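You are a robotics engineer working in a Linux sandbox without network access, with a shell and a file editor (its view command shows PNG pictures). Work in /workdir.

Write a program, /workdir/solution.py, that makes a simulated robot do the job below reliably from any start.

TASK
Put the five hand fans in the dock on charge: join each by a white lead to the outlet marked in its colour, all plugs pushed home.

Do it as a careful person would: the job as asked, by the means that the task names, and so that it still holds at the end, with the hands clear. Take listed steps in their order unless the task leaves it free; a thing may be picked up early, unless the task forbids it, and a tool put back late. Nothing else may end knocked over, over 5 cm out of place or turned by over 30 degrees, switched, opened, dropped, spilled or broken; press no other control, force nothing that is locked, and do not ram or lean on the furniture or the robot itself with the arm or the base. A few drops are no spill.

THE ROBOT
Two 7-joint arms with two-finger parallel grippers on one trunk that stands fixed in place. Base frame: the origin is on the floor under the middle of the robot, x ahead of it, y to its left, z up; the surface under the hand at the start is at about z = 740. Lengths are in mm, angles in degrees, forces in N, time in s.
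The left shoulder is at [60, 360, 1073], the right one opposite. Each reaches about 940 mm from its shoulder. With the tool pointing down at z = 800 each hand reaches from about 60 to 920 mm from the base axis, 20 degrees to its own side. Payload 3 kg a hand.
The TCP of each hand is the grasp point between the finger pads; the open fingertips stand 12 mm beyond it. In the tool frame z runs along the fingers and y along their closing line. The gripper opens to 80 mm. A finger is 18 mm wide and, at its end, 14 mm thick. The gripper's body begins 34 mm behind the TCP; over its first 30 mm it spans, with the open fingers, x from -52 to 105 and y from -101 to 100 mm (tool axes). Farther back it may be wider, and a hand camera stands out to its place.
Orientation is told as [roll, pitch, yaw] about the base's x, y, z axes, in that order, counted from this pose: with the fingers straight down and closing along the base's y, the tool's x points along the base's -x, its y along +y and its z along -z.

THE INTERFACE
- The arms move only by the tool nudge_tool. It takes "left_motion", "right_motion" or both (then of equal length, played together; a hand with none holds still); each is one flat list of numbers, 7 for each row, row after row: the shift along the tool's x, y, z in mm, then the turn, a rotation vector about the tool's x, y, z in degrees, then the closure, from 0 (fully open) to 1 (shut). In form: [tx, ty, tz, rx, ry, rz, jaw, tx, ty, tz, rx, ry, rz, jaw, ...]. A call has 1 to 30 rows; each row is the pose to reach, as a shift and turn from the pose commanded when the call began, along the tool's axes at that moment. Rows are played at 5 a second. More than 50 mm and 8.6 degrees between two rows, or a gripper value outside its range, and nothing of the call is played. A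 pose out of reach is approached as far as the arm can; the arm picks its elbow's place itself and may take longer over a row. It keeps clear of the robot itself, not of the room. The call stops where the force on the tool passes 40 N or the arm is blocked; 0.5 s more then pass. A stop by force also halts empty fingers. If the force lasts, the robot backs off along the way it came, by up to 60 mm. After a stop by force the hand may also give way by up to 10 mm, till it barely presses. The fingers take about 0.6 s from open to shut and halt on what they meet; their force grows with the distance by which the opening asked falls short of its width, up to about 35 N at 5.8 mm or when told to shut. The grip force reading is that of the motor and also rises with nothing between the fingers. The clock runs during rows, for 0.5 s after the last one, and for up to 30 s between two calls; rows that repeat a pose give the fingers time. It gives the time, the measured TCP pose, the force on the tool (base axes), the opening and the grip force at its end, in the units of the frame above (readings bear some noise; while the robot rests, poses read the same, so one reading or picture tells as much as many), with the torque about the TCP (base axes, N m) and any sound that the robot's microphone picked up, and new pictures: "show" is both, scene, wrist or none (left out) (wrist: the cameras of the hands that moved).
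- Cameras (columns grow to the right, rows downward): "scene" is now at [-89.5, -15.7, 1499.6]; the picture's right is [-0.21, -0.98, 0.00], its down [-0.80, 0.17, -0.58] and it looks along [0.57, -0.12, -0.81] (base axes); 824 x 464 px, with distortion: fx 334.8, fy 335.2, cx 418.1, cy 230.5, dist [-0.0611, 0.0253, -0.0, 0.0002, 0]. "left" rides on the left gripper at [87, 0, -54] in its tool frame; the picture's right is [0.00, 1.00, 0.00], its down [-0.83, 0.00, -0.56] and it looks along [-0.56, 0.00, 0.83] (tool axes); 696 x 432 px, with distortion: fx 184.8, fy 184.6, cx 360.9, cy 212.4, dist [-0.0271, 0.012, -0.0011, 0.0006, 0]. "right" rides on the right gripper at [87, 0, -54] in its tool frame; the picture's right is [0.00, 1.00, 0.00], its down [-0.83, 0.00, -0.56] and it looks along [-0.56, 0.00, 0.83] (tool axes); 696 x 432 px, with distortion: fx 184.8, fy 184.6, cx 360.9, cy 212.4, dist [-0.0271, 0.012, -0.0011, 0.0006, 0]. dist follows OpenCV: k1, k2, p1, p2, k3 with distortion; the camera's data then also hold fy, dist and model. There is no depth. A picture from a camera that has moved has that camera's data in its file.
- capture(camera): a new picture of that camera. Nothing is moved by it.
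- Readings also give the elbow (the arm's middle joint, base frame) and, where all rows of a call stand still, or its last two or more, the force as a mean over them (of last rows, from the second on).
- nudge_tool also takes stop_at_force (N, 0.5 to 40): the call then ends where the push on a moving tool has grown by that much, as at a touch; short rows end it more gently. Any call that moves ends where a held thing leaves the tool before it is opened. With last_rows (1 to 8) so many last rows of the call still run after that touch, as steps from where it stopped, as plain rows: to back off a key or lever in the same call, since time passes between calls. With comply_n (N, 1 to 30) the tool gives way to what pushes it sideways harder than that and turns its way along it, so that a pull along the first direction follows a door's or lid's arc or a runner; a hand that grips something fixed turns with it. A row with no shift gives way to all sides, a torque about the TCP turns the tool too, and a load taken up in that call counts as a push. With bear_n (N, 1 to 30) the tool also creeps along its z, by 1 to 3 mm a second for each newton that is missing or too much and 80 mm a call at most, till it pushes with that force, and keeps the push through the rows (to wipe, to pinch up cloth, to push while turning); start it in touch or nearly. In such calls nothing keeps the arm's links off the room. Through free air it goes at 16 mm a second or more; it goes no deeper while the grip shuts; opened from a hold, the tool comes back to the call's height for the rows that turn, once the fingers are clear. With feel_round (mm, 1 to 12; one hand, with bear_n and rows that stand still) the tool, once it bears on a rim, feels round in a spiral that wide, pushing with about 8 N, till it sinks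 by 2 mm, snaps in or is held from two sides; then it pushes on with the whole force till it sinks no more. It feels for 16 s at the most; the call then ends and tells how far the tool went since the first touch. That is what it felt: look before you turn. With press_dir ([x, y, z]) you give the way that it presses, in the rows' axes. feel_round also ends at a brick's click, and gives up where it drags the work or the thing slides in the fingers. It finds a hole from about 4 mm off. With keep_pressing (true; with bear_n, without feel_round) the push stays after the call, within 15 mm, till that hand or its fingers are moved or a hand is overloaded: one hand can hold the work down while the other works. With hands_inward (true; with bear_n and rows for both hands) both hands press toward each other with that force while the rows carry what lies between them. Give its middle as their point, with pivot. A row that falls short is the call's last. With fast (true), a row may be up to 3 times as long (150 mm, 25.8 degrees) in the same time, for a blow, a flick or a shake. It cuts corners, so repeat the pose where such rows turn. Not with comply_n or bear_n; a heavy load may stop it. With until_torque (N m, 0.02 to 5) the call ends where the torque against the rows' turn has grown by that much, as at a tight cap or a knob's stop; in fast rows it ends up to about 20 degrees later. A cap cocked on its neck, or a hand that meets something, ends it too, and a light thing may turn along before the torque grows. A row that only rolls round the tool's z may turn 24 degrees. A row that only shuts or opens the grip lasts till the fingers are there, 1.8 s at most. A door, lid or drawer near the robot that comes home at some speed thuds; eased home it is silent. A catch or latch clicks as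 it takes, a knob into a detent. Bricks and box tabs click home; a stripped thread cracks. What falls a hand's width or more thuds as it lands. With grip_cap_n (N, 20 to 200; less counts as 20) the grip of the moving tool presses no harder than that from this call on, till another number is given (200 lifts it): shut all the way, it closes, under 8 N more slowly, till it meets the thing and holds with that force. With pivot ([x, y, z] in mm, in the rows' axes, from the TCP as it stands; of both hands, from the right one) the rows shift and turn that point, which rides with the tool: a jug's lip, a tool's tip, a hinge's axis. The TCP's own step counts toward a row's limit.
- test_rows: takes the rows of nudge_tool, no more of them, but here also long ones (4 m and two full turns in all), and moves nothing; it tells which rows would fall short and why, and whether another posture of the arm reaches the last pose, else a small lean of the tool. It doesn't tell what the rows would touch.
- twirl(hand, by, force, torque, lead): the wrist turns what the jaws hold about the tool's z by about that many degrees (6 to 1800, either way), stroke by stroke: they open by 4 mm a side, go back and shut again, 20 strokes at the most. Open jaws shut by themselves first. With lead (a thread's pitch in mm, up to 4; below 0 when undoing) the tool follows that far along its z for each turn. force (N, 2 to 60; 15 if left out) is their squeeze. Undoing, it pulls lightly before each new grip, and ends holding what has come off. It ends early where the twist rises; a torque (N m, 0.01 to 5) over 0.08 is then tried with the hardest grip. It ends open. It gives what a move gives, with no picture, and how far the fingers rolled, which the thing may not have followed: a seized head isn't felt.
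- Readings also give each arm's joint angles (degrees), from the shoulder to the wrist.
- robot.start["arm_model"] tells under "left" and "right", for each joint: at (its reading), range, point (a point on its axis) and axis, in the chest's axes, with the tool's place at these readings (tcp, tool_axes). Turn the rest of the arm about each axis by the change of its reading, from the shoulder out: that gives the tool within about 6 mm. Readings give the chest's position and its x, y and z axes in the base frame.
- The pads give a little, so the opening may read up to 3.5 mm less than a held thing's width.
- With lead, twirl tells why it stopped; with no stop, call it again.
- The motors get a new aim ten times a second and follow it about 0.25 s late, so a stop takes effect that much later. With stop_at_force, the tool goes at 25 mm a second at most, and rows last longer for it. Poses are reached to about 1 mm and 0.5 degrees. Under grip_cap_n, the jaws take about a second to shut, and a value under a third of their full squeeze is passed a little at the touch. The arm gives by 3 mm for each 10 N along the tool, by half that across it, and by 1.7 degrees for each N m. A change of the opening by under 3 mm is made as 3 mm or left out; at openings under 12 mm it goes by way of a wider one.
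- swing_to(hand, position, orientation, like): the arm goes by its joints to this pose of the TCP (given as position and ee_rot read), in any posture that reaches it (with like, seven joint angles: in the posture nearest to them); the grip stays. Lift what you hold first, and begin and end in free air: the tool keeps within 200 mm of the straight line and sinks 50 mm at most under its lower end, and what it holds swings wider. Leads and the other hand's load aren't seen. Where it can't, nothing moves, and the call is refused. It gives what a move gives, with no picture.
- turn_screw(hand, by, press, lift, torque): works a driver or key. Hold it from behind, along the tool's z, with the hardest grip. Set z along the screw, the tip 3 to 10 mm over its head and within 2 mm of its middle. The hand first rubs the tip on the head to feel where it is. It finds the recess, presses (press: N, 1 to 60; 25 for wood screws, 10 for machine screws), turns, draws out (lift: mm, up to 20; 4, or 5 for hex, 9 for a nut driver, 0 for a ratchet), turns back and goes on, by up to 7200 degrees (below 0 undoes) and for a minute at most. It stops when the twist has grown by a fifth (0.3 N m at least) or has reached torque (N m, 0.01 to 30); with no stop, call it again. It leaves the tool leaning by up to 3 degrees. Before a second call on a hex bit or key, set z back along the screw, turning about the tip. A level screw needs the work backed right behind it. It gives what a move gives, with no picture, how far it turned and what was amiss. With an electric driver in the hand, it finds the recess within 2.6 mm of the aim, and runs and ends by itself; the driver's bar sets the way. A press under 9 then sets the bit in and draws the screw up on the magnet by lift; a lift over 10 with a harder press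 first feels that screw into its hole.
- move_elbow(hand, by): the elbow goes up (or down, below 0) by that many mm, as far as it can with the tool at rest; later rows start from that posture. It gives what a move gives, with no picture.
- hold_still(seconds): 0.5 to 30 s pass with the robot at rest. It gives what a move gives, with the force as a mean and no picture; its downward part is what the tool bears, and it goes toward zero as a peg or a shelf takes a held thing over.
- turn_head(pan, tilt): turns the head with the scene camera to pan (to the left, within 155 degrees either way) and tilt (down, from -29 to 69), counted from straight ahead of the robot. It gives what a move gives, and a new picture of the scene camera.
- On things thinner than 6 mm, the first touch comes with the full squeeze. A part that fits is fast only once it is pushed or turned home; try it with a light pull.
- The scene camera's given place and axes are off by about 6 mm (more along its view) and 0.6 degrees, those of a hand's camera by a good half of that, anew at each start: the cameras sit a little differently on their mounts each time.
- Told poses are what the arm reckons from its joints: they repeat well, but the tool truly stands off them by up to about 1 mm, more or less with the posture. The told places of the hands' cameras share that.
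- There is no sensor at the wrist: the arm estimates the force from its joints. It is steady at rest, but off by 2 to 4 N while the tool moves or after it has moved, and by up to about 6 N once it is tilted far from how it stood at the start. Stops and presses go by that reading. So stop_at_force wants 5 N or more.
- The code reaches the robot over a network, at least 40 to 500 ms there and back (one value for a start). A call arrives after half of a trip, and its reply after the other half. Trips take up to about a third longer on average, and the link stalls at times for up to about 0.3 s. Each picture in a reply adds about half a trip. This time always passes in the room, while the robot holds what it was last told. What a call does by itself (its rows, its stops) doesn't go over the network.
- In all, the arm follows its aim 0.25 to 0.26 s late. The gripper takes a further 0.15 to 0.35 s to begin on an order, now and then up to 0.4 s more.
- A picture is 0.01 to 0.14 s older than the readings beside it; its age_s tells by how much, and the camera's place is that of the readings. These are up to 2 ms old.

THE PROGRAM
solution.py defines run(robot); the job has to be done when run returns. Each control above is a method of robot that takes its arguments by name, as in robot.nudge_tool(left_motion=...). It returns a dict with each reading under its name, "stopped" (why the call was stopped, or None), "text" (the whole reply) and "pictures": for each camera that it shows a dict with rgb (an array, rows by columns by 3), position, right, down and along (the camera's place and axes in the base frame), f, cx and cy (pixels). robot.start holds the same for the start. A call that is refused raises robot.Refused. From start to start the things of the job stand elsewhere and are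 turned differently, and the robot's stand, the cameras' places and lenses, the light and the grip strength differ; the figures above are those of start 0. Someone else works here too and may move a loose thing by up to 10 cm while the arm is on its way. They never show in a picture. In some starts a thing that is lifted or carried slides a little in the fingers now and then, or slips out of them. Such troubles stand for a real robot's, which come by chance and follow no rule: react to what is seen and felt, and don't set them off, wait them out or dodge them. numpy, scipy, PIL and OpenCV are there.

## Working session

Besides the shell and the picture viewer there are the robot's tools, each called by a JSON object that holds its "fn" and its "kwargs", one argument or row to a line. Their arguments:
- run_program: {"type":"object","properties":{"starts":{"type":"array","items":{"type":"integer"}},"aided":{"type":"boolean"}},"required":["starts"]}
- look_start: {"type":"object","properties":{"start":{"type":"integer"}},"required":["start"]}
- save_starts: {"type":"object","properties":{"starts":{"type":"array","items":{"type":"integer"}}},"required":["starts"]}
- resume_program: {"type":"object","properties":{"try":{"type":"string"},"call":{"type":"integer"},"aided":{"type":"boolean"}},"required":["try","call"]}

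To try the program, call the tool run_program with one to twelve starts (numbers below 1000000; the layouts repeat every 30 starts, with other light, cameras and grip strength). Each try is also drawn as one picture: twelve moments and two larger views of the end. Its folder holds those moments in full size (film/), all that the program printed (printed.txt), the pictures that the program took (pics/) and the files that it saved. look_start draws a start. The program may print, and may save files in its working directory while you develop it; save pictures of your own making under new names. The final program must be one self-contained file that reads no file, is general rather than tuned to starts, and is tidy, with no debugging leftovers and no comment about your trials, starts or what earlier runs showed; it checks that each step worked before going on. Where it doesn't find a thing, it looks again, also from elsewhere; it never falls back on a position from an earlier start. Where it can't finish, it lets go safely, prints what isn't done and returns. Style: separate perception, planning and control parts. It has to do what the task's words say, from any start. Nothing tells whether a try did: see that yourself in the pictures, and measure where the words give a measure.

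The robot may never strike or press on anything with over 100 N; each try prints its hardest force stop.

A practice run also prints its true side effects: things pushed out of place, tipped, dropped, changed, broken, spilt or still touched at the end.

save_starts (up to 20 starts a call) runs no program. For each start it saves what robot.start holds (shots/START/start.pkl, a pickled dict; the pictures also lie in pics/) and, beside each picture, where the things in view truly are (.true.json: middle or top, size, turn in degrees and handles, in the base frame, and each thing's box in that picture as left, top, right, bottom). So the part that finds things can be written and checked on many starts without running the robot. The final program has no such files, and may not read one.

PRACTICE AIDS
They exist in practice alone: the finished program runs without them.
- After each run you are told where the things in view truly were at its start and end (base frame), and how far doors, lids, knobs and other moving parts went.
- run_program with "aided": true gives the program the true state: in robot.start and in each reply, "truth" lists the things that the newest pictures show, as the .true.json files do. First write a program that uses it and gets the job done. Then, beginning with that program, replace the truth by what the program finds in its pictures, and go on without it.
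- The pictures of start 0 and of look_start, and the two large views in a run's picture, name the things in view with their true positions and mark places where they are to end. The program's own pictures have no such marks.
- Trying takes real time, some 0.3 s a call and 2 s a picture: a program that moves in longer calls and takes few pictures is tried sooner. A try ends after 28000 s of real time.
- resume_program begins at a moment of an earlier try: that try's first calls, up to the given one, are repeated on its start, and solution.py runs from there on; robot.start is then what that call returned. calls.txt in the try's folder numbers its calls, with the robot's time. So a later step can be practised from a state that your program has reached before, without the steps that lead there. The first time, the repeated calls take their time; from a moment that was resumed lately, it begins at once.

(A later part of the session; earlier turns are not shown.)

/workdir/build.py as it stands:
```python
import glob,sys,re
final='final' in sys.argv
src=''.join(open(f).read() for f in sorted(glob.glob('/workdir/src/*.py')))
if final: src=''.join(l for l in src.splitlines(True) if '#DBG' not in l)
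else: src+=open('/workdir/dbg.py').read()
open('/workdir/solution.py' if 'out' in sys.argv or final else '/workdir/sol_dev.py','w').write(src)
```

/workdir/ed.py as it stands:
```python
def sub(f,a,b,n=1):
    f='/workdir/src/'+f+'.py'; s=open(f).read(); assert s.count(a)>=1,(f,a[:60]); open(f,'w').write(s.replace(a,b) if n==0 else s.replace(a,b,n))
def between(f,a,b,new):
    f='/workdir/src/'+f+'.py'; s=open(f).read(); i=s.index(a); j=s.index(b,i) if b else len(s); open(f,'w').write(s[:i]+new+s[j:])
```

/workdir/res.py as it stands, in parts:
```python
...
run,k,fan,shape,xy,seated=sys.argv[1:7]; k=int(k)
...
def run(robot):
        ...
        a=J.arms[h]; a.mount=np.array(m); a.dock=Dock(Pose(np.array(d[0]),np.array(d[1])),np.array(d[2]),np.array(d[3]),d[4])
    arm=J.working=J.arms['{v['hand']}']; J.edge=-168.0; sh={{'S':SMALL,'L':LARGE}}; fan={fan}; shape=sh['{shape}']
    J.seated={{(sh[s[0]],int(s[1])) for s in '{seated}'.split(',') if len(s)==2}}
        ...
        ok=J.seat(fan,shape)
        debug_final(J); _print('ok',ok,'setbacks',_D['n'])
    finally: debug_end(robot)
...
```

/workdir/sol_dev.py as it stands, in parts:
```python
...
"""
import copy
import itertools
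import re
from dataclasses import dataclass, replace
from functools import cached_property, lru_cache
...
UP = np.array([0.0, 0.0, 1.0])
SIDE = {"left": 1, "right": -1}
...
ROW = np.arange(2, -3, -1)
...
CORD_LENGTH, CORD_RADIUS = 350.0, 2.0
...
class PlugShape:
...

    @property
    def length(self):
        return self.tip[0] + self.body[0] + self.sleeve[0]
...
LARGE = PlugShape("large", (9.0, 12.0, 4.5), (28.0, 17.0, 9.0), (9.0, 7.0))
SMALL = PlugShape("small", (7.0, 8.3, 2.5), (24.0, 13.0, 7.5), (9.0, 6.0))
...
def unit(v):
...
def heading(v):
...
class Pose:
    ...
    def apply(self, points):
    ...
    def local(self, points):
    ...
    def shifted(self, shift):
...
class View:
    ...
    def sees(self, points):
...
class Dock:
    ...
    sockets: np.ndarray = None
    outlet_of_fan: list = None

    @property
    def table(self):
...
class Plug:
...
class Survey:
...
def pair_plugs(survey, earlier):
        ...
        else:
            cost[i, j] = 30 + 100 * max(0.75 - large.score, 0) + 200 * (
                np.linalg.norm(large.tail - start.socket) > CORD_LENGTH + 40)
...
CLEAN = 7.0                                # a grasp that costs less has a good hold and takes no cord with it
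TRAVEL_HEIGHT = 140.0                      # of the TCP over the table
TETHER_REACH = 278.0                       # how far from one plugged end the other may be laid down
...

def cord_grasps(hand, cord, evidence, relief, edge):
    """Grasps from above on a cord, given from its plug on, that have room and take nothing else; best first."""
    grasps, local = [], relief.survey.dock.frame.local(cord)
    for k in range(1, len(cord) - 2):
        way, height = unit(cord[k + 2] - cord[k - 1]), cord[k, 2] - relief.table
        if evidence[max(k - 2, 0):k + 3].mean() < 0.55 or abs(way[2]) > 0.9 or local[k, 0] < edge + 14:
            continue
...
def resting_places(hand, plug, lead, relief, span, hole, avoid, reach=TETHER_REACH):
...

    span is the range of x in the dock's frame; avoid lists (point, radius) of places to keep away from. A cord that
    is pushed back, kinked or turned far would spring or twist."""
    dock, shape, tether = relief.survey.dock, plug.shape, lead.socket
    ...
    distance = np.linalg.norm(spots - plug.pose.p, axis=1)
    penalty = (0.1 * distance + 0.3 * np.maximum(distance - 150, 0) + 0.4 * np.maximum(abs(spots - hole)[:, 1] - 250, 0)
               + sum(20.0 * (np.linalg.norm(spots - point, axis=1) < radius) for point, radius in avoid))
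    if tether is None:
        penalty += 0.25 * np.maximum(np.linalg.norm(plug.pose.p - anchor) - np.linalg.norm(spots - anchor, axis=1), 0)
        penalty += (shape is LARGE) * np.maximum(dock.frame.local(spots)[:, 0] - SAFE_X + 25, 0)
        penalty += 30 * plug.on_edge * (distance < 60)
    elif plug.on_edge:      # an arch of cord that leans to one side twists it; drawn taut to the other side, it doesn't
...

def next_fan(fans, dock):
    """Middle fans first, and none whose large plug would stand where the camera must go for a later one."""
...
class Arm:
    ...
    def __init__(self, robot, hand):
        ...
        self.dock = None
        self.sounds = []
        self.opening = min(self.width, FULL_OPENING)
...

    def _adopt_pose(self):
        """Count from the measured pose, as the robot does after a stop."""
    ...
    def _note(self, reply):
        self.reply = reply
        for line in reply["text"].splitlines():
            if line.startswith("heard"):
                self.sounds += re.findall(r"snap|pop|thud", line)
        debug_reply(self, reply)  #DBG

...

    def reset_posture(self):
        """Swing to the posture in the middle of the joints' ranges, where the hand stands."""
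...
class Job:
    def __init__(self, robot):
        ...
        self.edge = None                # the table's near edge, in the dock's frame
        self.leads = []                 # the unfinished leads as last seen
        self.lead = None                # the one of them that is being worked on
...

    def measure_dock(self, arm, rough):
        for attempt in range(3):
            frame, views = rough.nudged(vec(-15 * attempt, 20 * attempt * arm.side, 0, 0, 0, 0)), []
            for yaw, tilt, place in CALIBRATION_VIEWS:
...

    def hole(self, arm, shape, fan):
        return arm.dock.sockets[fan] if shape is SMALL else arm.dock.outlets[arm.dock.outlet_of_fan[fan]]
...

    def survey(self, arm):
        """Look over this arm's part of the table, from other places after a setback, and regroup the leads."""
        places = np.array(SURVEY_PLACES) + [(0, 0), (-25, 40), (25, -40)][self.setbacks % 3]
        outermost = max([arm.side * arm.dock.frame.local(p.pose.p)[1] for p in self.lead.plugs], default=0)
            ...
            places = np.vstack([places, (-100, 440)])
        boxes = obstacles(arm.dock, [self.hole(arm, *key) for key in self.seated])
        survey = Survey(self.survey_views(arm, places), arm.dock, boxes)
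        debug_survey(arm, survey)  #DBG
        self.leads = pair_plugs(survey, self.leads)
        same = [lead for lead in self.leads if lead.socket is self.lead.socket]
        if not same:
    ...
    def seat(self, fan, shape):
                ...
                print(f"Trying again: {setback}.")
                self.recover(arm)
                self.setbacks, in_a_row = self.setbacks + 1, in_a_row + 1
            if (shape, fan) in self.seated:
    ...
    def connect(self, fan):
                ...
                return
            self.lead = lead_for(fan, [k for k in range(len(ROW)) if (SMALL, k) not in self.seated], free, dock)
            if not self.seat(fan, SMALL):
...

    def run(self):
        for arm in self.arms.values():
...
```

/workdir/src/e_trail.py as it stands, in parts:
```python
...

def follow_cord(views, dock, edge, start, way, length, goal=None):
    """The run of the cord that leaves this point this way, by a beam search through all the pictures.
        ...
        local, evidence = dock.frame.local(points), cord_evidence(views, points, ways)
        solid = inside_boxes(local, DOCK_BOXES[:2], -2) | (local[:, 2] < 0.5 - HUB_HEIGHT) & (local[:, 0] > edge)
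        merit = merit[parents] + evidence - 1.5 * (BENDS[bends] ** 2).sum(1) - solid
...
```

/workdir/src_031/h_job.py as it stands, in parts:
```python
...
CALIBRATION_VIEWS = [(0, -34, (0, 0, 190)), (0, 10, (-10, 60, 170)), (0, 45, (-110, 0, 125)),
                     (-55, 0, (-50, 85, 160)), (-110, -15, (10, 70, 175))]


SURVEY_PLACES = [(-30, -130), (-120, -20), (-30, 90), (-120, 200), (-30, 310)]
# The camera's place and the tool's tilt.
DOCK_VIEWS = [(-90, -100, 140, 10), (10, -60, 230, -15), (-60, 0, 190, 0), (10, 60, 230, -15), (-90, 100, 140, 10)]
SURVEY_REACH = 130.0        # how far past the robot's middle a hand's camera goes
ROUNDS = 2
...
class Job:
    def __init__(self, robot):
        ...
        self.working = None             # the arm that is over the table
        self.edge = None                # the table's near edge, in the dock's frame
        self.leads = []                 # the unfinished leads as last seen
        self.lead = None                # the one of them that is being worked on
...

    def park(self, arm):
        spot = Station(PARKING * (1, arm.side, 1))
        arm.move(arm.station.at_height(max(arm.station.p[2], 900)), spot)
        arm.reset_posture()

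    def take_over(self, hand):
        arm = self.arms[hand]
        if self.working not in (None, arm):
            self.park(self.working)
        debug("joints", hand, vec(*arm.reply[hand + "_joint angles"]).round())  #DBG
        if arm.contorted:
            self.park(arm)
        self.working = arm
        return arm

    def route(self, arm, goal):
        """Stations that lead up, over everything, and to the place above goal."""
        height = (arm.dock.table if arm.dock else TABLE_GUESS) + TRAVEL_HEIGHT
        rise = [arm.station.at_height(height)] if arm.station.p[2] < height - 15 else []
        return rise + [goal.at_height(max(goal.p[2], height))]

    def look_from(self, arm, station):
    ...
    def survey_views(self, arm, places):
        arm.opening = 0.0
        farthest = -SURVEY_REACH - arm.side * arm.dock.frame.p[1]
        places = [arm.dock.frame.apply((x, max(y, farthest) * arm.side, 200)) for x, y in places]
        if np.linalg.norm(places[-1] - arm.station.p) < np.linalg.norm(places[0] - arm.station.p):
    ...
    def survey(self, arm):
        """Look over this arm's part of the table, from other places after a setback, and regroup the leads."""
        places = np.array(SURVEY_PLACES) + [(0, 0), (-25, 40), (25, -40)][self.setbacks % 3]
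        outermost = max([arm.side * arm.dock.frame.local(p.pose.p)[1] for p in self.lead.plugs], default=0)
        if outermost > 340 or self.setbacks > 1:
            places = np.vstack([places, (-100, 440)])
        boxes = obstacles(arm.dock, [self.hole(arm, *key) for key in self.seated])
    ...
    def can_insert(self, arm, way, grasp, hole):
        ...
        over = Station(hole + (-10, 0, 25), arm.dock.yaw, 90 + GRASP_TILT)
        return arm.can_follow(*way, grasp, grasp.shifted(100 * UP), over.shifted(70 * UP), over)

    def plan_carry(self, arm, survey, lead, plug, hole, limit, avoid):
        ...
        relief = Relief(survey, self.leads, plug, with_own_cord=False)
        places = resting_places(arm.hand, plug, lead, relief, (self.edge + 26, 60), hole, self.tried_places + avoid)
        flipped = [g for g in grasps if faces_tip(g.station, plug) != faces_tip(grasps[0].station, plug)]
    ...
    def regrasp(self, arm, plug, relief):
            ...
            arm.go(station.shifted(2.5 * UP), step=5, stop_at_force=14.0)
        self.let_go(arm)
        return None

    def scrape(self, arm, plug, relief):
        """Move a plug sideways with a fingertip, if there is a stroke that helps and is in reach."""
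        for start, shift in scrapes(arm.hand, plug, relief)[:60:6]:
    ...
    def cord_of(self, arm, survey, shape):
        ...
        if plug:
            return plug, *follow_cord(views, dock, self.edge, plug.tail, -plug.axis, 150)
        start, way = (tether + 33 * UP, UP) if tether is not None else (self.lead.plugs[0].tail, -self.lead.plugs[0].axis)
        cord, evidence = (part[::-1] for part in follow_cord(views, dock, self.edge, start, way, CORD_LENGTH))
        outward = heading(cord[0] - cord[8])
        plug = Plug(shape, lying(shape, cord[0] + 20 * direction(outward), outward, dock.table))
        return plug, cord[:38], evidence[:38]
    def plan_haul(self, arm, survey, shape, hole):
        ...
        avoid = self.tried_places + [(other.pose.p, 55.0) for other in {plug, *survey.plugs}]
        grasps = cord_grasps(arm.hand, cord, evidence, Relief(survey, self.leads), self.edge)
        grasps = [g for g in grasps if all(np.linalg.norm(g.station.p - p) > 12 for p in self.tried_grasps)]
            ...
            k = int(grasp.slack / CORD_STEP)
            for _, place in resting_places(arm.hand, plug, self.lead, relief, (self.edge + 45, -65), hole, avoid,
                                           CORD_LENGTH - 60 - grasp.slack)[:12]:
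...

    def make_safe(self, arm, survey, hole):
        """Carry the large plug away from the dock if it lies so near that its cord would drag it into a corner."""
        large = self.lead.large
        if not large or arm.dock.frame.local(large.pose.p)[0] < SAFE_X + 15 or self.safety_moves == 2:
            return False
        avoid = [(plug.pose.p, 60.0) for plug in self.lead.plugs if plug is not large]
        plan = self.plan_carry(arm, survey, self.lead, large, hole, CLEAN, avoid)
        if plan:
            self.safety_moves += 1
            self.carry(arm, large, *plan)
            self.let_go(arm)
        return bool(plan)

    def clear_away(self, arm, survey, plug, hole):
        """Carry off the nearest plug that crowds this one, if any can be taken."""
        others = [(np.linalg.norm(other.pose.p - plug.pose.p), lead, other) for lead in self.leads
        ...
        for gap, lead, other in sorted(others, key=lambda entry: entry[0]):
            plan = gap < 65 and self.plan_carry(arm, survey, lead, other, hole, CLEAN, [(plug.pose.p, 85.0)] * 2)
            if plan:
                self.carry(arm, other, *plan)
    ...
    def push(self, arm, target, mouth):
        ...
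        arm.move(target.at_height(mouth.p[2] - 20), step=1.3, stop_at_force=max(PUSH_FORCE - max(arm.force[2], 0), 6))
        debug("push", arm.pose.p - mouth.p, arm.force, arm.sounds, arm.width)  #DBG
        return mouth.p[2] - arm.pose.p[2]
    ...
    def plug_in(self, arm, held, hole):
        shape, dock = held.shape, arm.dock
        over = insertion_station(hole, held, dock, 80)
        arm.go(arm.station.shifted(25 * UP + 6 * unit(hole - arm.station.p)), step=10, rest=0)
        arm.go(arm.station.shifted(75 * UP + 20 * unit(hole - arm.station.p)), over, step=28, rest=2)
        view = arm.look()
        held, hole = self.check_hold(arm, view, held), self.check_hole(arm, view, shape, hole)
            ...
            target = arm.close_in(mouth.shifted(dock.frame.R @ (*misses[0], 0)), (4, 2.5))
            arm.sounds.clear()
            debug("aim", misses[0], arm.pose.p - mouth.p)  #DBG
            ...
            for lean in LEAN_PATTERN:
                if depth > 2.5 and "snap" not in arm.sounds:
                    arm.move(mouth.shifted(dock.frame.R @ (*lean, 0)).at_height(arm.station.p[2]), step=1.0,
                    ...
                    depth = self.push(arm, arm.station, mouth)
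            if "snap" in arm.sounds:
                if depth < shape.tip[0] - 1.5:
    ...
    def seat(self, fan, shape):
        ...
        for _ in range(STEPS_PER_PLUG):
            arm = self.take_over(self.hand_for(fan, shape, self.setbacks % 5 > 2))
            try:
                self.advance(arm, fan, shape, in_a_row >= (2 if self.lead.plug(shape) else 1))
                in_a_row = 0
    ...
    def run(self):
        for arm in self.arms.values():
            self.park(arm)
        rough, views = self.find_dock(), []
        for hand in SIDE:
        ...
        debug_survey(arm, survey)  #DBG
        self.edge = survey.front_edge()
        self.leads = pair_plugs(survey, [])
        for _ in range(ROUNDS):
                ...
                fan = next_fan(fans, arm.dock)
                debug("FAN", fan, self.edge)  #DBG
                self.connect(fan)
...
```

```bash
cd /workdir; cp -r src src_031b; cat > /tmp/e1.py <<'EOF'
import sys; sys.path.insert(0,'/workdir')
from ed import *
# --- dock edge as attribute
sub('c_dock',"    outlet_of_fan: list = None\n","    outlet_of_fan: list = None\n    edge: float = -np.inf           # the table's near edge, as x in the dock's frame\n")
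sub('e_trail',"def follow_cord(views, dock, edge, start, way, length, goal=None):","def follow_cord(views, dock, start, way, length, goal=None):")
sub('e_trail',"(local[:, 0] > edge)","(local[:, 0] > dock.edge)")
open('/workdir/src/e_trail.py','a').write('''

def tether_evidence(survey, plug, socket):
    """How clearly a cord runs from this plug on the table to the plug that stands in this socket, from 0 to 1."""
    if np.linalg.norm(plug.tail - socket - 55 * UP) > CORD_LENGTH - 15:
        return 0.0
    _, evidence = follow_cord(survey.pictures, survey.dock, plug.tail, -plug.axis, CORD_LENGTH - 25, socket + 55 * UP)
    return (evidence.mean() + evidence[:40].mean()) / 2
''')
between('e_table',"            cost[i, j] = 30 + 100 * max(0.75 - large.score, 0) + 200 * (","    leads = []",'''            seen = tether_evidence(survey, large, start.socket) if large in survey.plugs else 0.4
            debug("  tether", survey.dock.frame.local(large.pose.p)[:2].round(), seen) if seen and large in survey.plugs else 0  #DBG
            cost[i, j] = (15 + 100 * max(0.75 - large.score, 0) + 170 * max(0.62 - seen, 0)
                          + 200 * (np.linalg.norm(large.tail - start.socket) > CORD_LENGTH + 40))
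            for old in earlier:
                mine = old.socket is start.socket
                cost[i, j] += 0.15 * apart(large, old.large, 200) if mine else 35 * (apart(large, old.large) < 10)
''')
# --- planning
sub('f_plan',"TRAVEL_HEIGHT = 140.0 ","TRAVEL_HEIGHT = 175.0 ")
sub('f_plan',"def cord_grasps(hand, cord, evidence, relief, edge):","def cord_grasps(hand, cord, evidence, relief):")
sub('f_plan',"    grasps, local = [], relief.survey.dock.frame.local(cord)\n","    grasps, dock = [], relief.survey.dock\n    local = dock.frame.local(cord)\n")
sub('f_plan',"local[k, 0] < edge + 14","local[k, 0] < dock.edge + 14")
sub('f_plan','''    span is the range of x in the dock's frame; avoid lists (point, radius) of places to keep away from. A cord that
    is pushed back, kinked or turned far would spring or twist."""''','''    span is the range of x in the dock's frame; hole, if any, is the next that its lead goes into; avoid lists
    (point, radius) of places to keep away from. A cord that is pushed back, kinked or turned far would spring or
    twist."""''')
sub('f_plan','''    penalty = (0.1 * distance + 0.3 * np.maximum(distance - 150, 0) + 0.4 * np.maximum(abs(spots - hole)[:, 1] - 250, 0)
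               + sum(20.0 * (np.linalg.norm(spots - point, axis=1) < radius) for point, radius in avoid))
''','''    penalty = (0.1 * distance + 0.3 * np.maximum(distance - 150, 0)
               + sum(20.0 * (np.linalg.norm(spots - point, axis=1) < radius) for point, radius in avoid))
    if hole is not None:
        penalty += 0.4 * np.maximum(abs(spots - hole)[:, 1] - 250, 0)
        penalty += 0.5 * np.maximum(abs(bearing(dock, hole, spots)) - 20, 0) * (shape is LARGE and tether is None)
''')
sub('f_plan','''def next_fan(fans, dock):''','''def carrying_way(start, over, tether):
    """Stations from a leaning grasp to over a hole. A cord that is plugged into its fan at the other end is first
    lifted clear of the fan's loop."""
    ahead = unit(over.p - start.p)
    way = [start.shifted(25 * UP + 6 * ahead), start.shifted(100 * UP + 26 * ahead)]
    if tether is not None:
        high = tether + 185 * unit((start.p - tether) * (1, 1, 0)) + 225 * UP
        way += [replace(start.toward(over, 0.45), p=high), over.at_height(tether[2] + 175)]
    return way + [over]


def next_fan(fans, dock):''')
# --- control
between('g_ctl','''    @property
    def contorted(self):''','''    def _adopt_pose''','')
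between('g_ctl','''    def reset_posture(self):''',None,'''    def _swing(self, place):
        like = [-self.side * heading(place - (60, 360 * self.side, 0)), -20, 0, 145, 0, 58, 0]
        try:
            self._note(self.robot.swing_to(hand=self.hand, position=[float(v) for v in place],
                                           orientation=[0.0, 0.0, 0.0], like=[float(v) for v in like]))
        except self.robot.Refused:
            return False
        self.station = Station(place)
        self._adopt_pose()
        return np.linalg.norm(self.pose.p - place) < 20

    def withdraw(self, place):
        """Rise clear of everything and swing to this place, into the posture in the middle of the joints' ranges."""
        high = self.station.at_height(max(self.station.p[2], place[2]))
        for station in (high, replace(high, tilt=0.0), high.toward(Station(place), 0.5), Station(place)):
            self.move(station, rest=0)
            if self.pose.p[2] > place[2] - 50 and self._swing(place):
                return
            debug("withdraw failed", self.pose.p, self.reply[self.hand + "_joint angles"])  #DBG
        if np.linalg.norm(self.pose.p - place) > 40:
            raise Setback(f"the {self.hand} arm couldn't draw back")
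''')
sub('g_ctl','self.sounds = []','self.snapped = False            # whether a plug has been heard to go home')
sub('g_ctl','''        for line in reply["text"].splitlines():
            if line.startswith("heard"):
                self.sounds += re.findall(r"snap|pop|thud", line)
''','''        self.snapped |= any(line.startswith("heard") and "snap" in line for line in reply["text"].splitlines())
''')
sub('a_base','import re\n','')
# --- job
sub('h_job','''SURVEY_PLACES = [(-30, -130), (-120, -20), (-30, 90), (-120, 200), (-30, 310)]
# The camera's place and the tool's tilt.
DOCK_VIEWS = [(-90, -100, 140, 10), (10, -60, 230, -15), (-60, 0, 190, 0), (10, 60, 230, -15), (-90, 100, 140, 10)]
''','''SURVEY_PLACES = [(-45, -130, 215), (-120, -20, 200), (-45, 90, 215), (-120, 200, 200), (-30, 310, 205)]
# The camera's place and the tool's tilt.
DOCK_VIEWS = [(-90, -100, 175, 10), (10, -60, 230, -15), (-60, 0, 195, 0), (10, 60, 230, -15), (-90, 100, 175, 10)]
LOOSE_OPENING = 10.0        # hides little of a picture and still can't shut on a cord
''')
sub('h_job','''(-110, -15, (10, 70, 175))]


''','''(-110, -15, (10, 70, 175))]
''')
sub('h_job',"        self.edge = None                # the table's near edge, in the dock's frame\n","")
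between('h_job',"    def park(self, arm):","    def route(",'''    def park(self, arm):
        arm.withdraw(PARKING * (1, arm.side, 1))

    def take_over(self, hand):
        """Get the other arm out of the way, and this one ready over the table."""
        arm = self.arms[hand]
        if self.working not in (None, arm):
            self.park(self.working)
        elif self.working is arm:
            along = np.clip(arm.side * arm.dock.frame.local(arm.station.p)[1], 0, 300)
            arm.withdraw(arm.dock.frame.apply((-80, arm.side * along, 220)))
        self.working = arm
        return arm

''')
sub('h_job','''        arm.opening = 0.0
        farthest''','''        arm.opening = LOOSE_OPENING
        farthest''')
sub('h_job',"(x, max(y, farthest) * arm.side, 200)) for x, y in places]","(x, max(y, farthest) * arm.side, z)) for x, y, z in places]")
sub('h_job','''        arm.opening = 0.0
        middle''','''        arm.opening = LOOSE_OPENING
        middle''')
sub('h_job',"[(0, 0), (-25, 40), (25, -40)][self.setbacks % 3]","[(0, 0, 0), (-25, 40, 0), (25, -40, 0)][self.setbacks % 3]")
sub('h_job',"(-100, 440)])","(-100, 440, 200)])")
sub('h_job','''        rise = [arm.station.at_height(height)] if arm.station.p[2] < height - 15 else []
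        return rise + [goal.at_height(max(goal.p[2], height))]
''','''        rise = [arm.station.at_height(height)] if arm.station.p[2] < height - 25 else []
        return rise + [goal if goal.p[2] > height - 25 else goal.at_height(height)]
''')
sub('h_job','''        return arm.can_follow(*way, grasp, grasp.shifted(100 * UP), over.shifted(70 * UP), over)''','''        return arm.can_follow(*way, grasp, *carrying_way(grasp, over.shifted(80 * UP), self.lead.socket), over)''')
sub('h_job',"(self.edge + 26, 60)","(arm.dock.edge + 26, 60)")
sub('h_job',"follow_cord(views, dock, self.edge, plug.tail","follow_cord(views, dock, plug.tail")
sub('h_job',"follow_cord(views, dock, self.edge, start","follow_cord(views, dock, start")
sub('h_job',"Relief(survey, self.leads), self.edge)","Relief(survey, self.leads))")
sub('h_job',"(self.edge + 45, -65)","(arm.dock.edge + 45, -65)")
sub('h_job','''        outward = heading(cord[0] - cord[8])
''','''        if any(np.linalg.norm(cord[:30] - self.hole(arm, *key) - 45 * UP, axis=1).min() < 25 for key in self.seated):
            raise Setback(f"the {shape.name} plug's cord can't be told from one that is plugged in")
        outward = heading(cord[0] - cord[8])
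''')
between('h_job',"    def make_safe(","    def clear_away(",'''    def make_safe(self, arm, survey, hole):
        """Bring the large plug away from the dock if it lies so near that its cord would drag it into a corner."""
        large = self.lead.large
        if not large or arm.dock.frame.local(large.pose.p)[0] < SAFE_X + 15 or self.safety_moves == 2:
            return False
        self.safety_moves += 1
        avoid = [(plug.pose.p, 60.0) for plug in self.lead.plugs if plug is not large]
        plan = self.plan_carry(arm, survey, self.lead, large, hole, CLEAN, avoid)
        if not plan:
            return self.haul(arm, survey, LARGE, hole)
        self.carry(arm, large, *plan)
        self.let_go(arm)
        return True

''')
sub('h_job','''            plan = gap < 65 and self.plan_carry(arm, survey, lead, other, hole, CLEAN, [(plug.pose.p, 85.0)] * 2)
''','''            plan = gap < 65 and self.plan_carry(arm, survey, lead, other, hole if lead is self.lead else None, CLEAN,
                                                [(plug.pose.p, 85.0)] * 2)
''')
sub('h_job','''        over = insertion_station(hole, held, dock, 80)
        arm.go(arm.station.shifted(25 * UP + 6 * unit(hole - arm.station.p)), step=10, rest=0)
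        arm.go(arm.station.shifted(75 * UP + 20 * unit(hole - arm.station.p)), over, step=28, rest=2)
''','''        way = carrying_way(arm.station, insertion_station(hole, held, dock, 80), self.lead.socket)
        arm.go(way[0], step=10, rest=0)
        arm.go(*way[1:], step=28, rest=2)
''')
sub('h_job','arm.sounds.clear()','arm.snapped = False')
sub('h_job','"snap" not in arm.sounds','not arm.snapped')
sub('h_job','if "snap" in arm.sounds:','if arm.snapped:')
sub('h_job','arm.force, arm.sounds, arm.width','arm.force, arm.snapped, arm.width')
sub('h_job','''                self.let_go(arm)
                debug_after(self, arm)  #DBG
                return
''','''                self.let_go(arm)
                arm.move(arm.station.shifted(-60 * arm.aim.R[:, 2] + 10 * UP), step=20, rest=0)
                debug_after(self, arm)  #DBG
                return
''')
sub('h_job','''        self.edge = survey.front_edge()
''','''        for arm in self.arms.values():
            arm.dock.edge = survey.front_edge()
''')
sub('h_job','debug("FAN", fan, self.edge)','debug("FAN", fan, arm.dock.edge)')
sub('h_job','''            arm = self.take_over(self.hand_for(fan, shape, self.setbacks % 5 > 2))
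            try:
''','''            arm = self.take_over(self.hand_for(fan, shape, self.setbacks % 5 > 2))
            try:
''')
EOF
python3 /tmp/e1.py && sed -i 's/J.edge=-168.0; /\n    for a in J.arms.values(): a.dock.edge=-168.0\n    /' res.py && python3 build.py && python3 -c "import sol_dev" && grep -n "edge" src/h_job.py; cat dev.py | head -30
```

```text
188:        places = resting_places(arm.hand, plug, lead, relief, (arm.dock.edge + 26, 60), hole, self.tried_places + avoid)
300:            for _, place in resting_places(arm.hand, plug, self.lead, relief, (arm.dock.edge + 45, -65), hole, avoid,
336:        may_scrape = self.scrapes_in_a_row < 3 and not plug.on_edge
350:            raise Setback(f"the {plug.shape.name} plug stood on its edge")
524:            arm.dock.edge = survey.front_edge()
530:                debug("FAN", fan, arm.dock.edge)  #DBG
import os; os.system('python3 /workdir/build.py')
from sol_dev import *
from sol_dev import _cmp
import pickle,json,time,glob,sys
np.set_printoptions(precision=2,suppress=True,linewidth=160)
def tool_of(st,h): return Pose(vec(*st[h+'_position']),Rotation.from_euler('xyz',st[h+'_ee_rot'],degrees=True).as_matrix()@TOOL_DOWN)
def mkview(e,mount=np.zeros(6)):
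    tag,h,r,st=e
    if h=='scene': return View(r['pictures'][h])
    return View(r['pictures'][h],mount,tool_of(st,h),st[h+'_grip_width'])
def load16(s): return pickle.load(open(f'runs/016_start{s}/log.pkl','rb'))
def trueC(tr):
    f=[x for x in tr if 'fan' in x['name']][0]; k={'yellow':220,'blue':110,'green':0,'purple':-110,'orange':-220}[f['name'].split()[0]]
    return vec(f['centre'][0]-127,f['centre'][1]-k,774)
S16=[2,3,5,7,9,12,14,16]
def save(name,im): cv2.imwrite(name,np.clip(im,0,255).astype(np.uint8)[...,::-1] if im.ndim==3 else np.clip(im,0,255).astype(np.uint8))
__all__=[k for k in dir() if not k.startswith('__')]
```

```bash
cd /workdir; cat >> src/d_plug.py <<'EOF'


def stands_in(views, shape, hole):
    """The share of a plug's body, were it standing in this hole, that looks white in the pictures."""
    body = hole + np.outer(np.linspace(5, shape.body[0] - 3, 6), UP)
    white = [view.sample(body, view.whiteness)[view.sees(body)] > view.white_level - 0.85
             for view in views if np.linalg.norm(view.camera.p - hole) < 330]
    return np.concatenate(white).mean() if sum(map(len, white)) else np.nan
EOF
cat > t_stand.py <<'EOF'
from vv import *
import re
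for r in sorted(sum([glob.glob(f'runs/{a}') for a in sys.argv[1:]],[])):
    D=pickle.load(open(r+'/dbg.pkl','rb')); n=len(D['views']); V=[view_of(D,i) for i in range(n-5,n)]
    h=D['views'][-1]['hand']; d=[s['dock'] for s in D['surveys'] if D['views'][s['views'][-1]]['hand']==h][-1]
    T=[x for v in V for x in v.truth if 'plug' in x['name']]
    row=[]
    for shape,holes in ((LARGE,d[2]),(SMALL,d[3])):
        for hole in holes:
            t=any(np.linalg.norm(x['centre']-hole-14*UP)<6 for x in T)
            row.append(f"{'+' if t else '-'}{stands_in(V,shape,hole):.2f}")
    print(r[5:],h,' '.join(row))
EOF
python3 t_stand.py '031_*' '024_*' 2>&1 | tail -20
```

```text
024_start0 right +1.00 -0.38 +1.00 -0.54 -0.46 -0.92 +1.00 +1.00 -1.00 -0.67
024_start12 right +1.00 -0.70 +1.00 +1.00 +1.00 +1.00 +1.00 +1.00 +1.00 +1.00
024_start15 right +1.00 -0.60 -0.73 +1.00 +1.00 -0.75 +1.00 +1.00 +1.00 +1.00
024_start2 right +1.00 +1.00 +1.00 -0.50 +1.00 +1.00 +1.00 +1.00 +1.00 -0.83
024_start4 right +1.00 +1.00 +1.00 +1.00 +1.00 +1.00 +1.00 +1.00 +1.00 +1.00
024_start5 right -0.46 +1.00 +1.00 +1.00 +1.00 +1.00 +1.00 +1.00 +1.00 +1.00
024_start6 right -0.41 -0.63 +1.00 +1.00 +1.00 -0.67 +1.00 +1.00 +1.00 +1.00
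024_start8 right +1.00 +1.00 -0.54 -0.29 +1.00 +1.00 +1.00 -0.92 +1.00 -0.67
024_start9 right -0.42 -0.54 -0.62 -0.29 +1.00 -0.50 +1.00 -0.88 +1.00 -0.67
031_start0 right +1.00 +1.00 +1.00 -0.37 +1.00 +nan +1.00 +1.00 -0.93 -0.79
031_start12 left +1.00 +1.00 +1.00 +1.00 +1.00 +1.00 +1.00 +1.00 +1.00 +nan
031_start15 right -0.50 -0.74 +1.00 -0.63 +1.00 -nan -0.42 -0.75 +0.90 -0.83
031_start2 right +1.00 +1.00 +1.00 +1.00 +1.00 +nan +1.00 +1.00 +1.00 +1.00
031_start5 right +1.00 +1.00 +1.00 +1.00 +1.00 +nan +1.00 +1.00 +1.00 +1.00
031_start6 right +1.00 +1.00 +1.00 +1.00 +1.00 +nan +1.00 +1.00 +1.00 +1.00
031_start8 right +1.00 -0.32 +1.00 +1.00 +1.00 -nan +1.00 +1.00 +1.00 +1.00
031_start9 right +1.00 +1.00 +1.00 +1.00 +1.00 +nan +1.00 +1.00 +1.00 -0.22
```

```bash
cd /workdir; cat > t_stand.py <<'EOF'
from vv import *
P={};A={}
for r in sorted(sum([glob.glob(f'runs/{a}') for a in sys.argv[1:]],[])):
    D=pickle.load(open(r+'/dbg.pkl','rb')); n=len(D['views']); V=[view_of(D,i) for i in range(n-5,n)]
    h=D['views'][-1]['hand']; d=[s['dock'] for s in D['surveys'] if D['views'][s['views'][-1]]['hand']==h][-1]
    T=[x for v in V for x in v.truth if 'plug' in x['name']]
    for shape,holes in ((LARGE,d[2]),(SMALL,d[3])):
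        for hole in holes:
            t=any(np.linalg.norm(x['centre']-hole-14*UP)<6 for x in T)
            body = hole + np.outer(np.linspace(5, shape.body[0] - 3, 6), UP)
            W=[v for v in V if np.linalg.norm(v.camera.p-hole)<330 and v.sees(body).any()]
            if not W: continue
            c=np.vstack([v.sample(body)[v.sees(body)] for v in W]); w=np.concatenate([v.sample(body,v.whiteness)[v.sees(body)]-v.white_level for v in W])
            sat=np.ptp(np.log(c+20),axis=1)
            (P if t else A).setdefault(shape.name,[]).append([(w>-.85).mean(),(w>-.6).mean(),(w>-.45).mean(),((w>-.85)&(sat<.2)).mean(),((w>-.85)&(sat<.3)).mean(),((w>-.7)&(sat<.3)).mean()])
for k in P:
    print(k,'present',np.percentile(P[k],[0,5,25],axis=0)); print('absent',np.percentile(A[k],[50,90,100],axis=0))
EOF
python3 t_stand.py '031_*' '024_*' 2>&1 | tail -20
```

```text
large present [[1.   0.97 0.37 0.9  1.   1.  ]
 [1.   1.   0.51 1.   1.   1.  ]
 [1.   1.   0.8  1.   1.   1.  ]]
absent [[0.5  0.25 0.17 0.5  0.5  0.27]
 [0.7  0.33 0.27 0.63 0.63 0.46]
 [0.74 0.53 0.44 0.74 0.74 0.53]]
small present [[0.9  0.83 0.43 0.11 0.39 0.39]
 [1.   0.96 0.77 0.3  0.8  0.8 ]
 [1.   1.   0.96 0.95 1.   1.  ]]
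absent [[0.75 0.58 0.33 0.   0.17 0.04]
 [0.92 0.77 0.73 0.73 0.85 0.81]
 [1.   1.   0.87 0.93 1.   1.  ]]
```

```bash
cd /workdir; cat > /tmp/e2.py <<'EOF'
import sys; sys.path.insert(0,'/workdir')
from ed import *
between('d_plug','def stands_in(',None,'''def gone_from(views, shape, hole):
    """Whether these pictures show that no plug stands in this hole: its body would look white in all of them."""
    body = hole + np.outer(np.linspace(5, shape.body[0] - 3, 6), UP)
    white = [level > view.white_level - 0.6 for view in views if np.linalg.norm(view.camera.p - hole) < 330
             for level in view.sample(body, view.whiteness)[view.sees(body)]]
    debug("  stands", shape.name, np.mean(white)) if white and np.mean(white) < 0.9 else 0  #DBG
    return len(white) >= 6 and np.mean(white) < 0.65
''')
sub('h_job','''            arm = self.take_over(self.hand_for(fan, shape, self.setbacks % 5 > 2))
            try:
''','''            try:
                arm = self.take_over(self.hand_for(fan, shape, self.setbacks % 5 > 2))
''')
sub('h_job','''                self.recover(arm)
                self.setbacks''','''                self.recover(self.working)
                self.setbacks''')
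sub('h_job','''        boxes = obstacles(arm.dock, [self.hole(arm, *key) for key in self.seated])
        survey = Survey(self.survey_views(arm, places), arm.dock, boxes)
        debug_survey(arm, survey)  #DBG
        self.leads = pair_plugs(survey, self.leads)
''','''        survey = self.take_stock(arm, self.survey_views(arm, places))
''')
sub('h_job','''    def survey(self, arm):
        """Look over this arm's part of the table, from other places after a setback, and regroup the leads."""
''','''    def take_stock(self, arm, views):
        """Find the plugs in these pictures of the table and regroup the leads."""
        survey = Survey(views, arm.dock, obstacles(arm.dock, [self.hole(arm, *key) for key in self.seated]))
        debug_survey(arm, survey)  #DBG
        self.leads = pair_plugs(survey, self.leads)
        return survey

    def overview(self):
        """Look over the whole table with both hands, each of which first measures the dock."""
        views = []
        for hand in SIDE:
            arm = self.take_over(hand)
            if not arm.dock:
                self.measure_dock(arm)
            views += self.survey_views(arm, SURVEY_PLACES[1:] + [FAR_SURVEY_PLACE] * bool(self.seated))
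        edge = self.take_stock(arm, views).front_edge()
        for arm in self.arms.values():
            arm.dock.edge = edge if np.isinf(arm.dock.edge) else arm.dock.edge

    def survey(self, arm):
        """Look over this arm's part of the table, from other places after a setback, and find the lead in hand."""
''')
sub('h_job',"np.vstack([places, (-100, 440, 200)])","np.vstack([places, FAR_SURVEY_PLACE])")
sub('h_job',"# The camera's place and the tool's tilt.\n","FAR_SURVEY_PLACE = (-100, 440, 200)\n# The camera's place and the tool's tilt.\n")
sub('h_job','''    def measure_dock(self, arm, rough):
        for attempt in range(3):
''','''    def measure_dock(self, arm):
        rough = self.rough_dock
        for attempt in range(3):
''')
sub('h_job','''        self.leads = []                 # the unfinished''','''        self.rough_dock = None          # the dock's frame as the head's camera has it
        self.leads = []                 # the unfinished''')
sub('h_job','''    def hole(self, arm, shape, fan):''','''    def check_dock(self):
        """Strike off the plugs that no longer stand in their holes."""
        arm = self.take_over(self.working.hand)
        views = self.dock_views(arm, arm.dock.frame.p)
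        debug("final", views[-1].no)  #DBG
        for shape, fan in [key for key in self.seated if gone_from(views, key[0], self.hole(arm, *key))]:
            print(f"The {shape.name} plug of fan {fan + 1} from the left has come out.")
            self.seated.remove((shape, fan))
            if shape is LARGE:
                self.leads.append(Lead(socket=arm.dock.sockets[fan]))

    def hole(self, arm, shape, fan):''')
between('h_job','''    def run(self):''',None,'''    # ---- all fans

    def lacking(self, shape):
        return [fan for fan in range(len(ROW)) if (shape, fan) not in self.seated]

    def work(self):
        for arm in self.arms.values():
            self.park(arm)
        self.rough_dock = self.find_dock()
        for _ in range(ROUNDS):
            fans = self.lacking(LARGE)
            if not fans:
                break
            self.overview()
            while fans:
                fan = next_fan(fans, self.working.dock)
                debug("FAN", fan, self.working.dock.edge)  #DBG
                self.connect(fan)
                fans.remove(fan)
            self.check_dock()

    def finish(self):
        """Get the hands clear and tell what is left undone."""
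        if self.working:
            if self.working.width < LOOSE_OPENING - 2 or self.taken_at:
                self.recover(self.working)
            with contextlib.suppress(Setback):
                self.park(self.working)
        for shape in (SMALL, LARGE):
            for fan in self.lacking(shape):
                print(f"Not done: the {shape.name} plug for fan {fan + 1} from the left isn't home.")
        _print("seated", len(self.seated), "setbacks", _D["n"])  #DBG


def run(robot):
    job = Job(robot)
    try:
        job.work()
    except Setback as setback:
        print(f"Stopping: {setback}.")
    finally:
        job.finish()
        debug_end(robot)  #DBG
''')
sub('h_job',"[k for k in range(len(ROW)) if (SMALL, k) not in self.seated]","self.lacking(SMALL)")
sub('a_base',"import copy\n","import contextlib\nimport copy\n")
EOF
python3 /tmp/e2.py; sed -i 's/^        debug_final(J); /        /' res.py; python3 build.py out && python3 -c "import solution" ; rm -f log.txt
```

```text
(no output)
```

{"fn": "run_program", "kwargs": {
  "starts": [0,8,9,15],
  "aided": true
}}

```text
start 0: the program ran to its end; ended at 987 s after 561 calls; force stops 0; side effects: charging lead2 a on the floor; charging lead2 b on the floor; picture: runs/032_start0/film.png
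truly, at the start (base frame, mm): white lead middle [469.0, 284.0, 742.0]; large plug middle [478.0, 170.0, 744.0], turned -171.0 degrees; small plug middle [513.0, 188.0, 744.0], turned -169.0 degrees; white lead middle [440.0, 307.0, 743.0]; large plug middle [400.0, 208.0, 744.0], turned 175.0 degrees; small plug middle [424.0, 196.0, 744.0], turned 162.0 degrees; white lead middle [362.0, -39.0, 742.0]; large plug middle [400.0, 65.0, 744.0], turned -30.0 degrees; small plug middle [433.0, 46.0, 744.0], turned -30.0 degrees; white lead middle [491.0, -382.0, 743.0]; large plug middle [516.0, -266.0, 744.0], turned -15.0 degrees; small plug middle [532.0, -293.0, 744.0], turned -8.0 degrees; white lead middle [433.0, -429.0, 745.0]; large plug middle [390.0, -329.0, 744.0], turned 22.0 degrees; small plug middle [328.0, -411.0, 730.0], turned 122.0 degrees; yellow hand fan middle [647.0, 160.0, 769.0], turned -90.0 degrees
truly, at the end (base frame, mm): white lead middle [594.0, 98.0, 811.0]; large plug middle [520.0, 30.0, 788.0], turned 89.0 degrees; small plug middle [637.0, 49.0, 794.0], turned 90.0 degrees; white lead middle [253.0, 173.0, 3.0]; small plug middle [302.0, 256.0, 4.0], turned -69.0 degrees; white lead middle [594.0, -121.0, 811.0]; large plug middle [521.0, -60.0, 788.0], turned 89.0 degrees; small plug middle [637.0, -60.0, 794.0], turned 89.0 degrees; white lead middle [615.0, -231.0, 803.0]; large plug middle [529.0, -249.0, 749.0], turned -64.0 degrees; small plug middle [526.0, -267.0, 750.0], turned -65.0 degrees; white lead middle [584.0, -222.0, 811.0]; large plug middle [519.0, -150.0, 788.0], turned 90.0 degrees; small plug middle [637.0, -170.0, 794.0], turned 89.0 degrees; orange hand fan middle [647.0, -280.0, 769.0], turned -90.0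 degrees; purple hand fan middle [647.0, -170.0, 769.0], turned -90.0 degrees
seated 6 setbacks 7

start 8: the program ran to its end; ended at 1448 s after 816 calls; force stops 2, the hardest at 146 N; side effects: none; picture: runs/032_start8/film.png
truly, at the start (base frame, mm): white lead middle [411.0, 353.0, 742.0]; large plug middle [384.0, 246.0, 744.0], turned 176.0 degrees; small plug middle [422.0, 243.0, 744.0], turned 176.0 degrees; white lead middle [330.0, 402.0, 742.0]; large plug middle [310.0, 294.0, 744.0], turned 180.0 degrees; small plug middle [348.0, 293.0, 744.0], turned 180.0 degrees; white lead middle [332.0, 69.0, 742.0]; large plug middle [302.0, 176.0, 744.0], turned 6.0 degrees; small plug middle [340.0, 180.0, 744.0], turned 6.0 degrees; white lead middle [399.0, -238.0, 743.0]; large plug middle [386.0, -132.0, 744.0], turned -4.0 degrees; small plug middle [424.0, -126.0, 744.0], turned -6.0 degrees; white lead middle [360.0, -320.0, 743.0]; large plug middle [315.0, -213.0, 744.0], turned 14.0 degrees; small plug middle [360.0, -214.0, 744.0], turned 16.0 degrees; orange hand fan middle [547.0, -180.0, 769.0], turned -90.0 degrees
truly, at the end (base frame, mm): white lead middle [489.0, 193.0, 815.0]; large plug middle [420.0, 85.0, 788.0], turned -90.0 degrees; small plug middle [537.0, 261.0, 794.0], turned 91.0 degrees; white lead middle [490.0, 200.0, 813.0]; large plug middle [420.0, 130.0, 788.0], turned 91.0 degrees; small plug middle [537.0, 150.0, 794.0], turned 91.0 degrees; white lead middle [495.0, -20.0, 812.0]; large plug middle [420.0, 40.0, 788.0], turned 89.0 degrees; small plug middle [537.0, 40.0, 794.0], turned 89.0 degrees; white lead middle [521.0, -72.0, 834.0]; large plug middle [421.0, -5.0, 788.0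], turned -90.0 degrees; small plug middle [536.0, -180.0, 794.0], turned -90.0 degrees; white lead middle [471.0, -111.0, 795.0]; large plug middle [420.0, -50.0, 788.0], turned 90.0 degrees; small plug middle [536.0, -71.0, 794.0], turned 88.0 degrees; yellow hand fan middle [546.0, 261.0, 769.0], turned -90.0 degrees
seated 10 setbacks 3

start 9: the program ran to its end; ended at 1421 s after 852 calls; force stops 0; side effects: none; picture: runs/032_start9/film.png
truly, at the start (base frame, mm): white lead middle [500.0, 242.0, 743.0]; large plug middle [479.0, 133.0, 744.0], turned 179.0 degrees; small plug middle [517.0, 133.0, 744.0], turned -179.0 degrees; white lead middle [452.0, 257.0, 742.0]; large plug middle [392.0, 164.0, 744.0], turned 157.0 degrees; small plug middle [427.0, 149.0, 744.0], turned 159.0 degrees; white lead middle [409.0, -111.0, 742.0]; large plug middle [416.0, 0.0, 744.0], turned -14.0 degrees; small plug middle [453.0, -9.0, 744.0], turned -14.0 degrees; white lead middle [458.0, -322.0, 742.0]; large plug middle [444.0, -212.0, 744.0], turned -3.0 degrees; small plug middle [482.0, -214.0, 744.0], turned -3.0 degrees; white lead middle [426.0, -411.0, 743.0]; large plug middle [409.0, -301.0, 744.0], turned -1.0 degrees; small plug middle [447.0, -302.0, 744.0], turned -2.0 degrees; orange hand fan middle [647.0, -280.0, 769.0], turned -90.0 degrees
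truly, at the end (base frame, mm): white lead middle [560.0, 108.0, 816.0]; large plug middle [520.0, -15.0, 788.0], turned 90.0 degrees; small plug middle [638.0, 160.0, 794.0], turned 91.0 degrees; white lead middle [590.0, 100.0, 811.0]; large plug middle [519.0, 30.0, 788.0], turned 90.0 degrees; small plug middle [638.0, 50.0, 794.0], turned 92.0 degrees; white lead middle [594.0, -121.0, 813.0]; large plug middle [520.0, -60.0, 788.0], turned 90.0 degrees; small plug middle [637.0, -60.0, 794.0], turned 89.0 degrees; white lead middle [562.0, -227.0, 812.0]; large plug middle [520.0, -105.0, 788.0], turned 90.0 degrees; small plug middle [637.0, -280.0, 794.0], turned 90.0 degrees; white lead middle [578.0, -223.0, 806.0]; large plug middle [520.0, -150.0, 788.0], turned 90.0 degrees; small plug middle [637.0, -170.0, 794.0], turned 87.0 degrees; orange hand fan middle [646.0, -280.0, 769.0], turned -90.0 degrees
seated 10 setbacks 5

start 15: the program ran to its end; ended at 3725 s after 1901 calls; force stops 2, the hardest at 40 N; side effects: none; picture: runs/032_start15/film.png
truly, at the start (base frame, mm): white lead middle [486.0, 404.0, 744.0]; large plug middle [487.0, 293.0, 745.0], turned -170.0 degrees; small plug middle [524.0, 300.0, 744.0], turned -171.0 degrees; white lead middle [467.0, 347.0, 743.0]; large plug middle [391.0, 266.0, 744.0], turned 149.0 degrees; small plug middle [424.0, 246.0, 744.0], turned 147.0 degrees; white lead middle [458.0, -2.0, 750.0]; large plug middle [414.0, 30.0, 744.0], turned 29.0 degrees; small plug middle [448.0, 48.0, 744.0], turned 28.0 degrees; white lead middle [512.0, -218.0, 742.0]; large plug middle [490.0, -109.0, 744.0], turned 2.0 degrees; small plug middle [528.0, -108.0, 744.0],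 turned 2.0 degrees; white lead middle [407.0, -182.0, 742.0]; large plug middle [411.0, -71.0, 744.0], turned -12.0 degrees; small plug middle [448.0, -78.0, 744.0], turned -12.0 degrees; yellow hand fan middle [647.0, 310.0, 769.0], turned -90.0 degrees
truly, at the end (base frame, mm): white lead middle [571.0, 213.0, 824.0]; large plug middle [521.0, 135.0, 788.0], turned -90.0 degrees; small plug middle [637.0, 310.0, 794.0], turned 89.0 degrees; white lead middle [577.0, 245.0, 818.0]; large plug middle [519.0, 180.0, 788.0], turned 90.0 degrees; small plug middle [634.0, 195.0, 800.0], turned 98.0 degrees; white lead middle [513.0, 99.0, 782.0]; large plug middle [331.0, 80.0, 739.0], turned 108.0 degrees; small plug middle [638.0, 91.0, 794.0], turned 88.0 degrees; white lead middle [560.0, -80.0, 825.0]; large plug middle [520.0, 45.0, 788.0], turned 90.0 degrees; small plug middle [638.0, -130.0, 794.0], turned 89.0 degrees; white lead middle [596.0, -69.0, 811.0]; large plug middle [520.0, 0.0, 788.0], turned 88.0 degrees; small plug middle [638.0, -20.0, 794.0], turned 89.0 degrees; yellow hand fan middle [647.0, 310.0, 769.0], turned -90.0 degrees
seated 9 setbacks 35
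```

```bash
cd /workdir; grep -n -B8 -A8 "stopped in row\|stopped" runs/032_start8/log.txt | grep -v "down\|push" | cut -c1-190 | grep -B6 -A6 -i "force on the tool passed\|blocked\|stopped" | head -70; grep -n "146\|stop" runs/032_start8/calls.txt | head
```

```text
148-[807] survey 14 [120, 121, 122, 123, 124, 125] 4 plugs; l[ 405. -125.  746.] h159 r2 p-11 s0.77 e[ 0.3 -1.4  0.8] tilt78 / s[255. 245. 744.] h132 r0 p0 s0.45 FALSE
149-[807]   leads *[-126,88 - d60] [7,-149 -14,-165 d88]
150-[807] cord [[-124.0, 113.0, -30.0], [-116.0, 142.0, -28.0], [-100.0, 166.0, -28.0], [-73.0, 180.0, -28.0], [-44.0, 184.0, -26.0]] 0.86
151-[807] haul 10.0 2.03 [296.4 158.1 751.8] 76.52 [297.1 114.8 743.5] 105.0
153-[824] grip 1.2
154-[832] after 126
155:[834]    ! stopped in row 1 (right hand): the force on the tool passed its limit at 146 N (the readings are from after the stop); the commanded pose is now the m
156-[853] survey 15 [127, 128, 129, 130, 131, 132] 3 plugs; s[282. 143. 747.] h-21 r31 p14 s0.88 e[-0.4 -1.   1.9] tilt103 / l[ 405. -125.  746.] h159 r2 p-12 s0.74 e[ 0.3 -1.3  0.8] tilt78
157-[853]   leads *[-138,102 - d60] [7,-149 -14,-165 d88]
158-[853] carry small 0.0 [281.9 142.6 754.5] [158.5   0.    0. ] [288.   84.9 743.5] 105.0
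159-[868] close 133 s[281. 142. 748.] h-21 r31 p14 s0.79 e[-0.1 -0.3  1.4] tilt103
161-[874] grip 13.6
163-[884] caged 134 None
--
185-[1034] held 158 s[537. 259. 878.] h-89 r88 p-89 s0.74 e[ 0.1  0.2 -0.2] tilt3
186-[1034] held change [ 1.5  0.6 -0. ] [-0.   0.   1.4] 12.1
187-[1034] hole 0.75
188-[1039] aim (0, 0) [0.3 0.5 2.1]
189-[1044]    ! heard: snap
191-[1049] after 159
192:[1054]    ! stopped (right hand): the force on the tool passed its limit at 40 N (the readings are from after the stop); the commanded pose is now the measured on
193-[1054] withdraw failed [ 476.4  243.  1033. ] [87.1, 31.0, -31.3, 93.6, -28.9, 45.2, 75.8]
194-[1055]    ! right hand out of reach, approached as far as the arm can: row 2 (row 2: the arm would meet the other arm; short by 4.0 mm and 7.0 degrees)
195-[1070] survey 19 [160, 161, 162, 163, 164] 3 plugs; 
196-[1070]   tether [-144.  230.] 0.73
197-[1070]   leads [7,-148 -14,-165 d93] *[- -144,230 d45]
198-[1081] close 165 l[276. 271. 746.] h-177 r0 p-0 s0.86 e[-0.3  0.1 -1.6] tilt90
79:79 146.2 s nudge_tool
146:146 270.3 s nudge_tool
```

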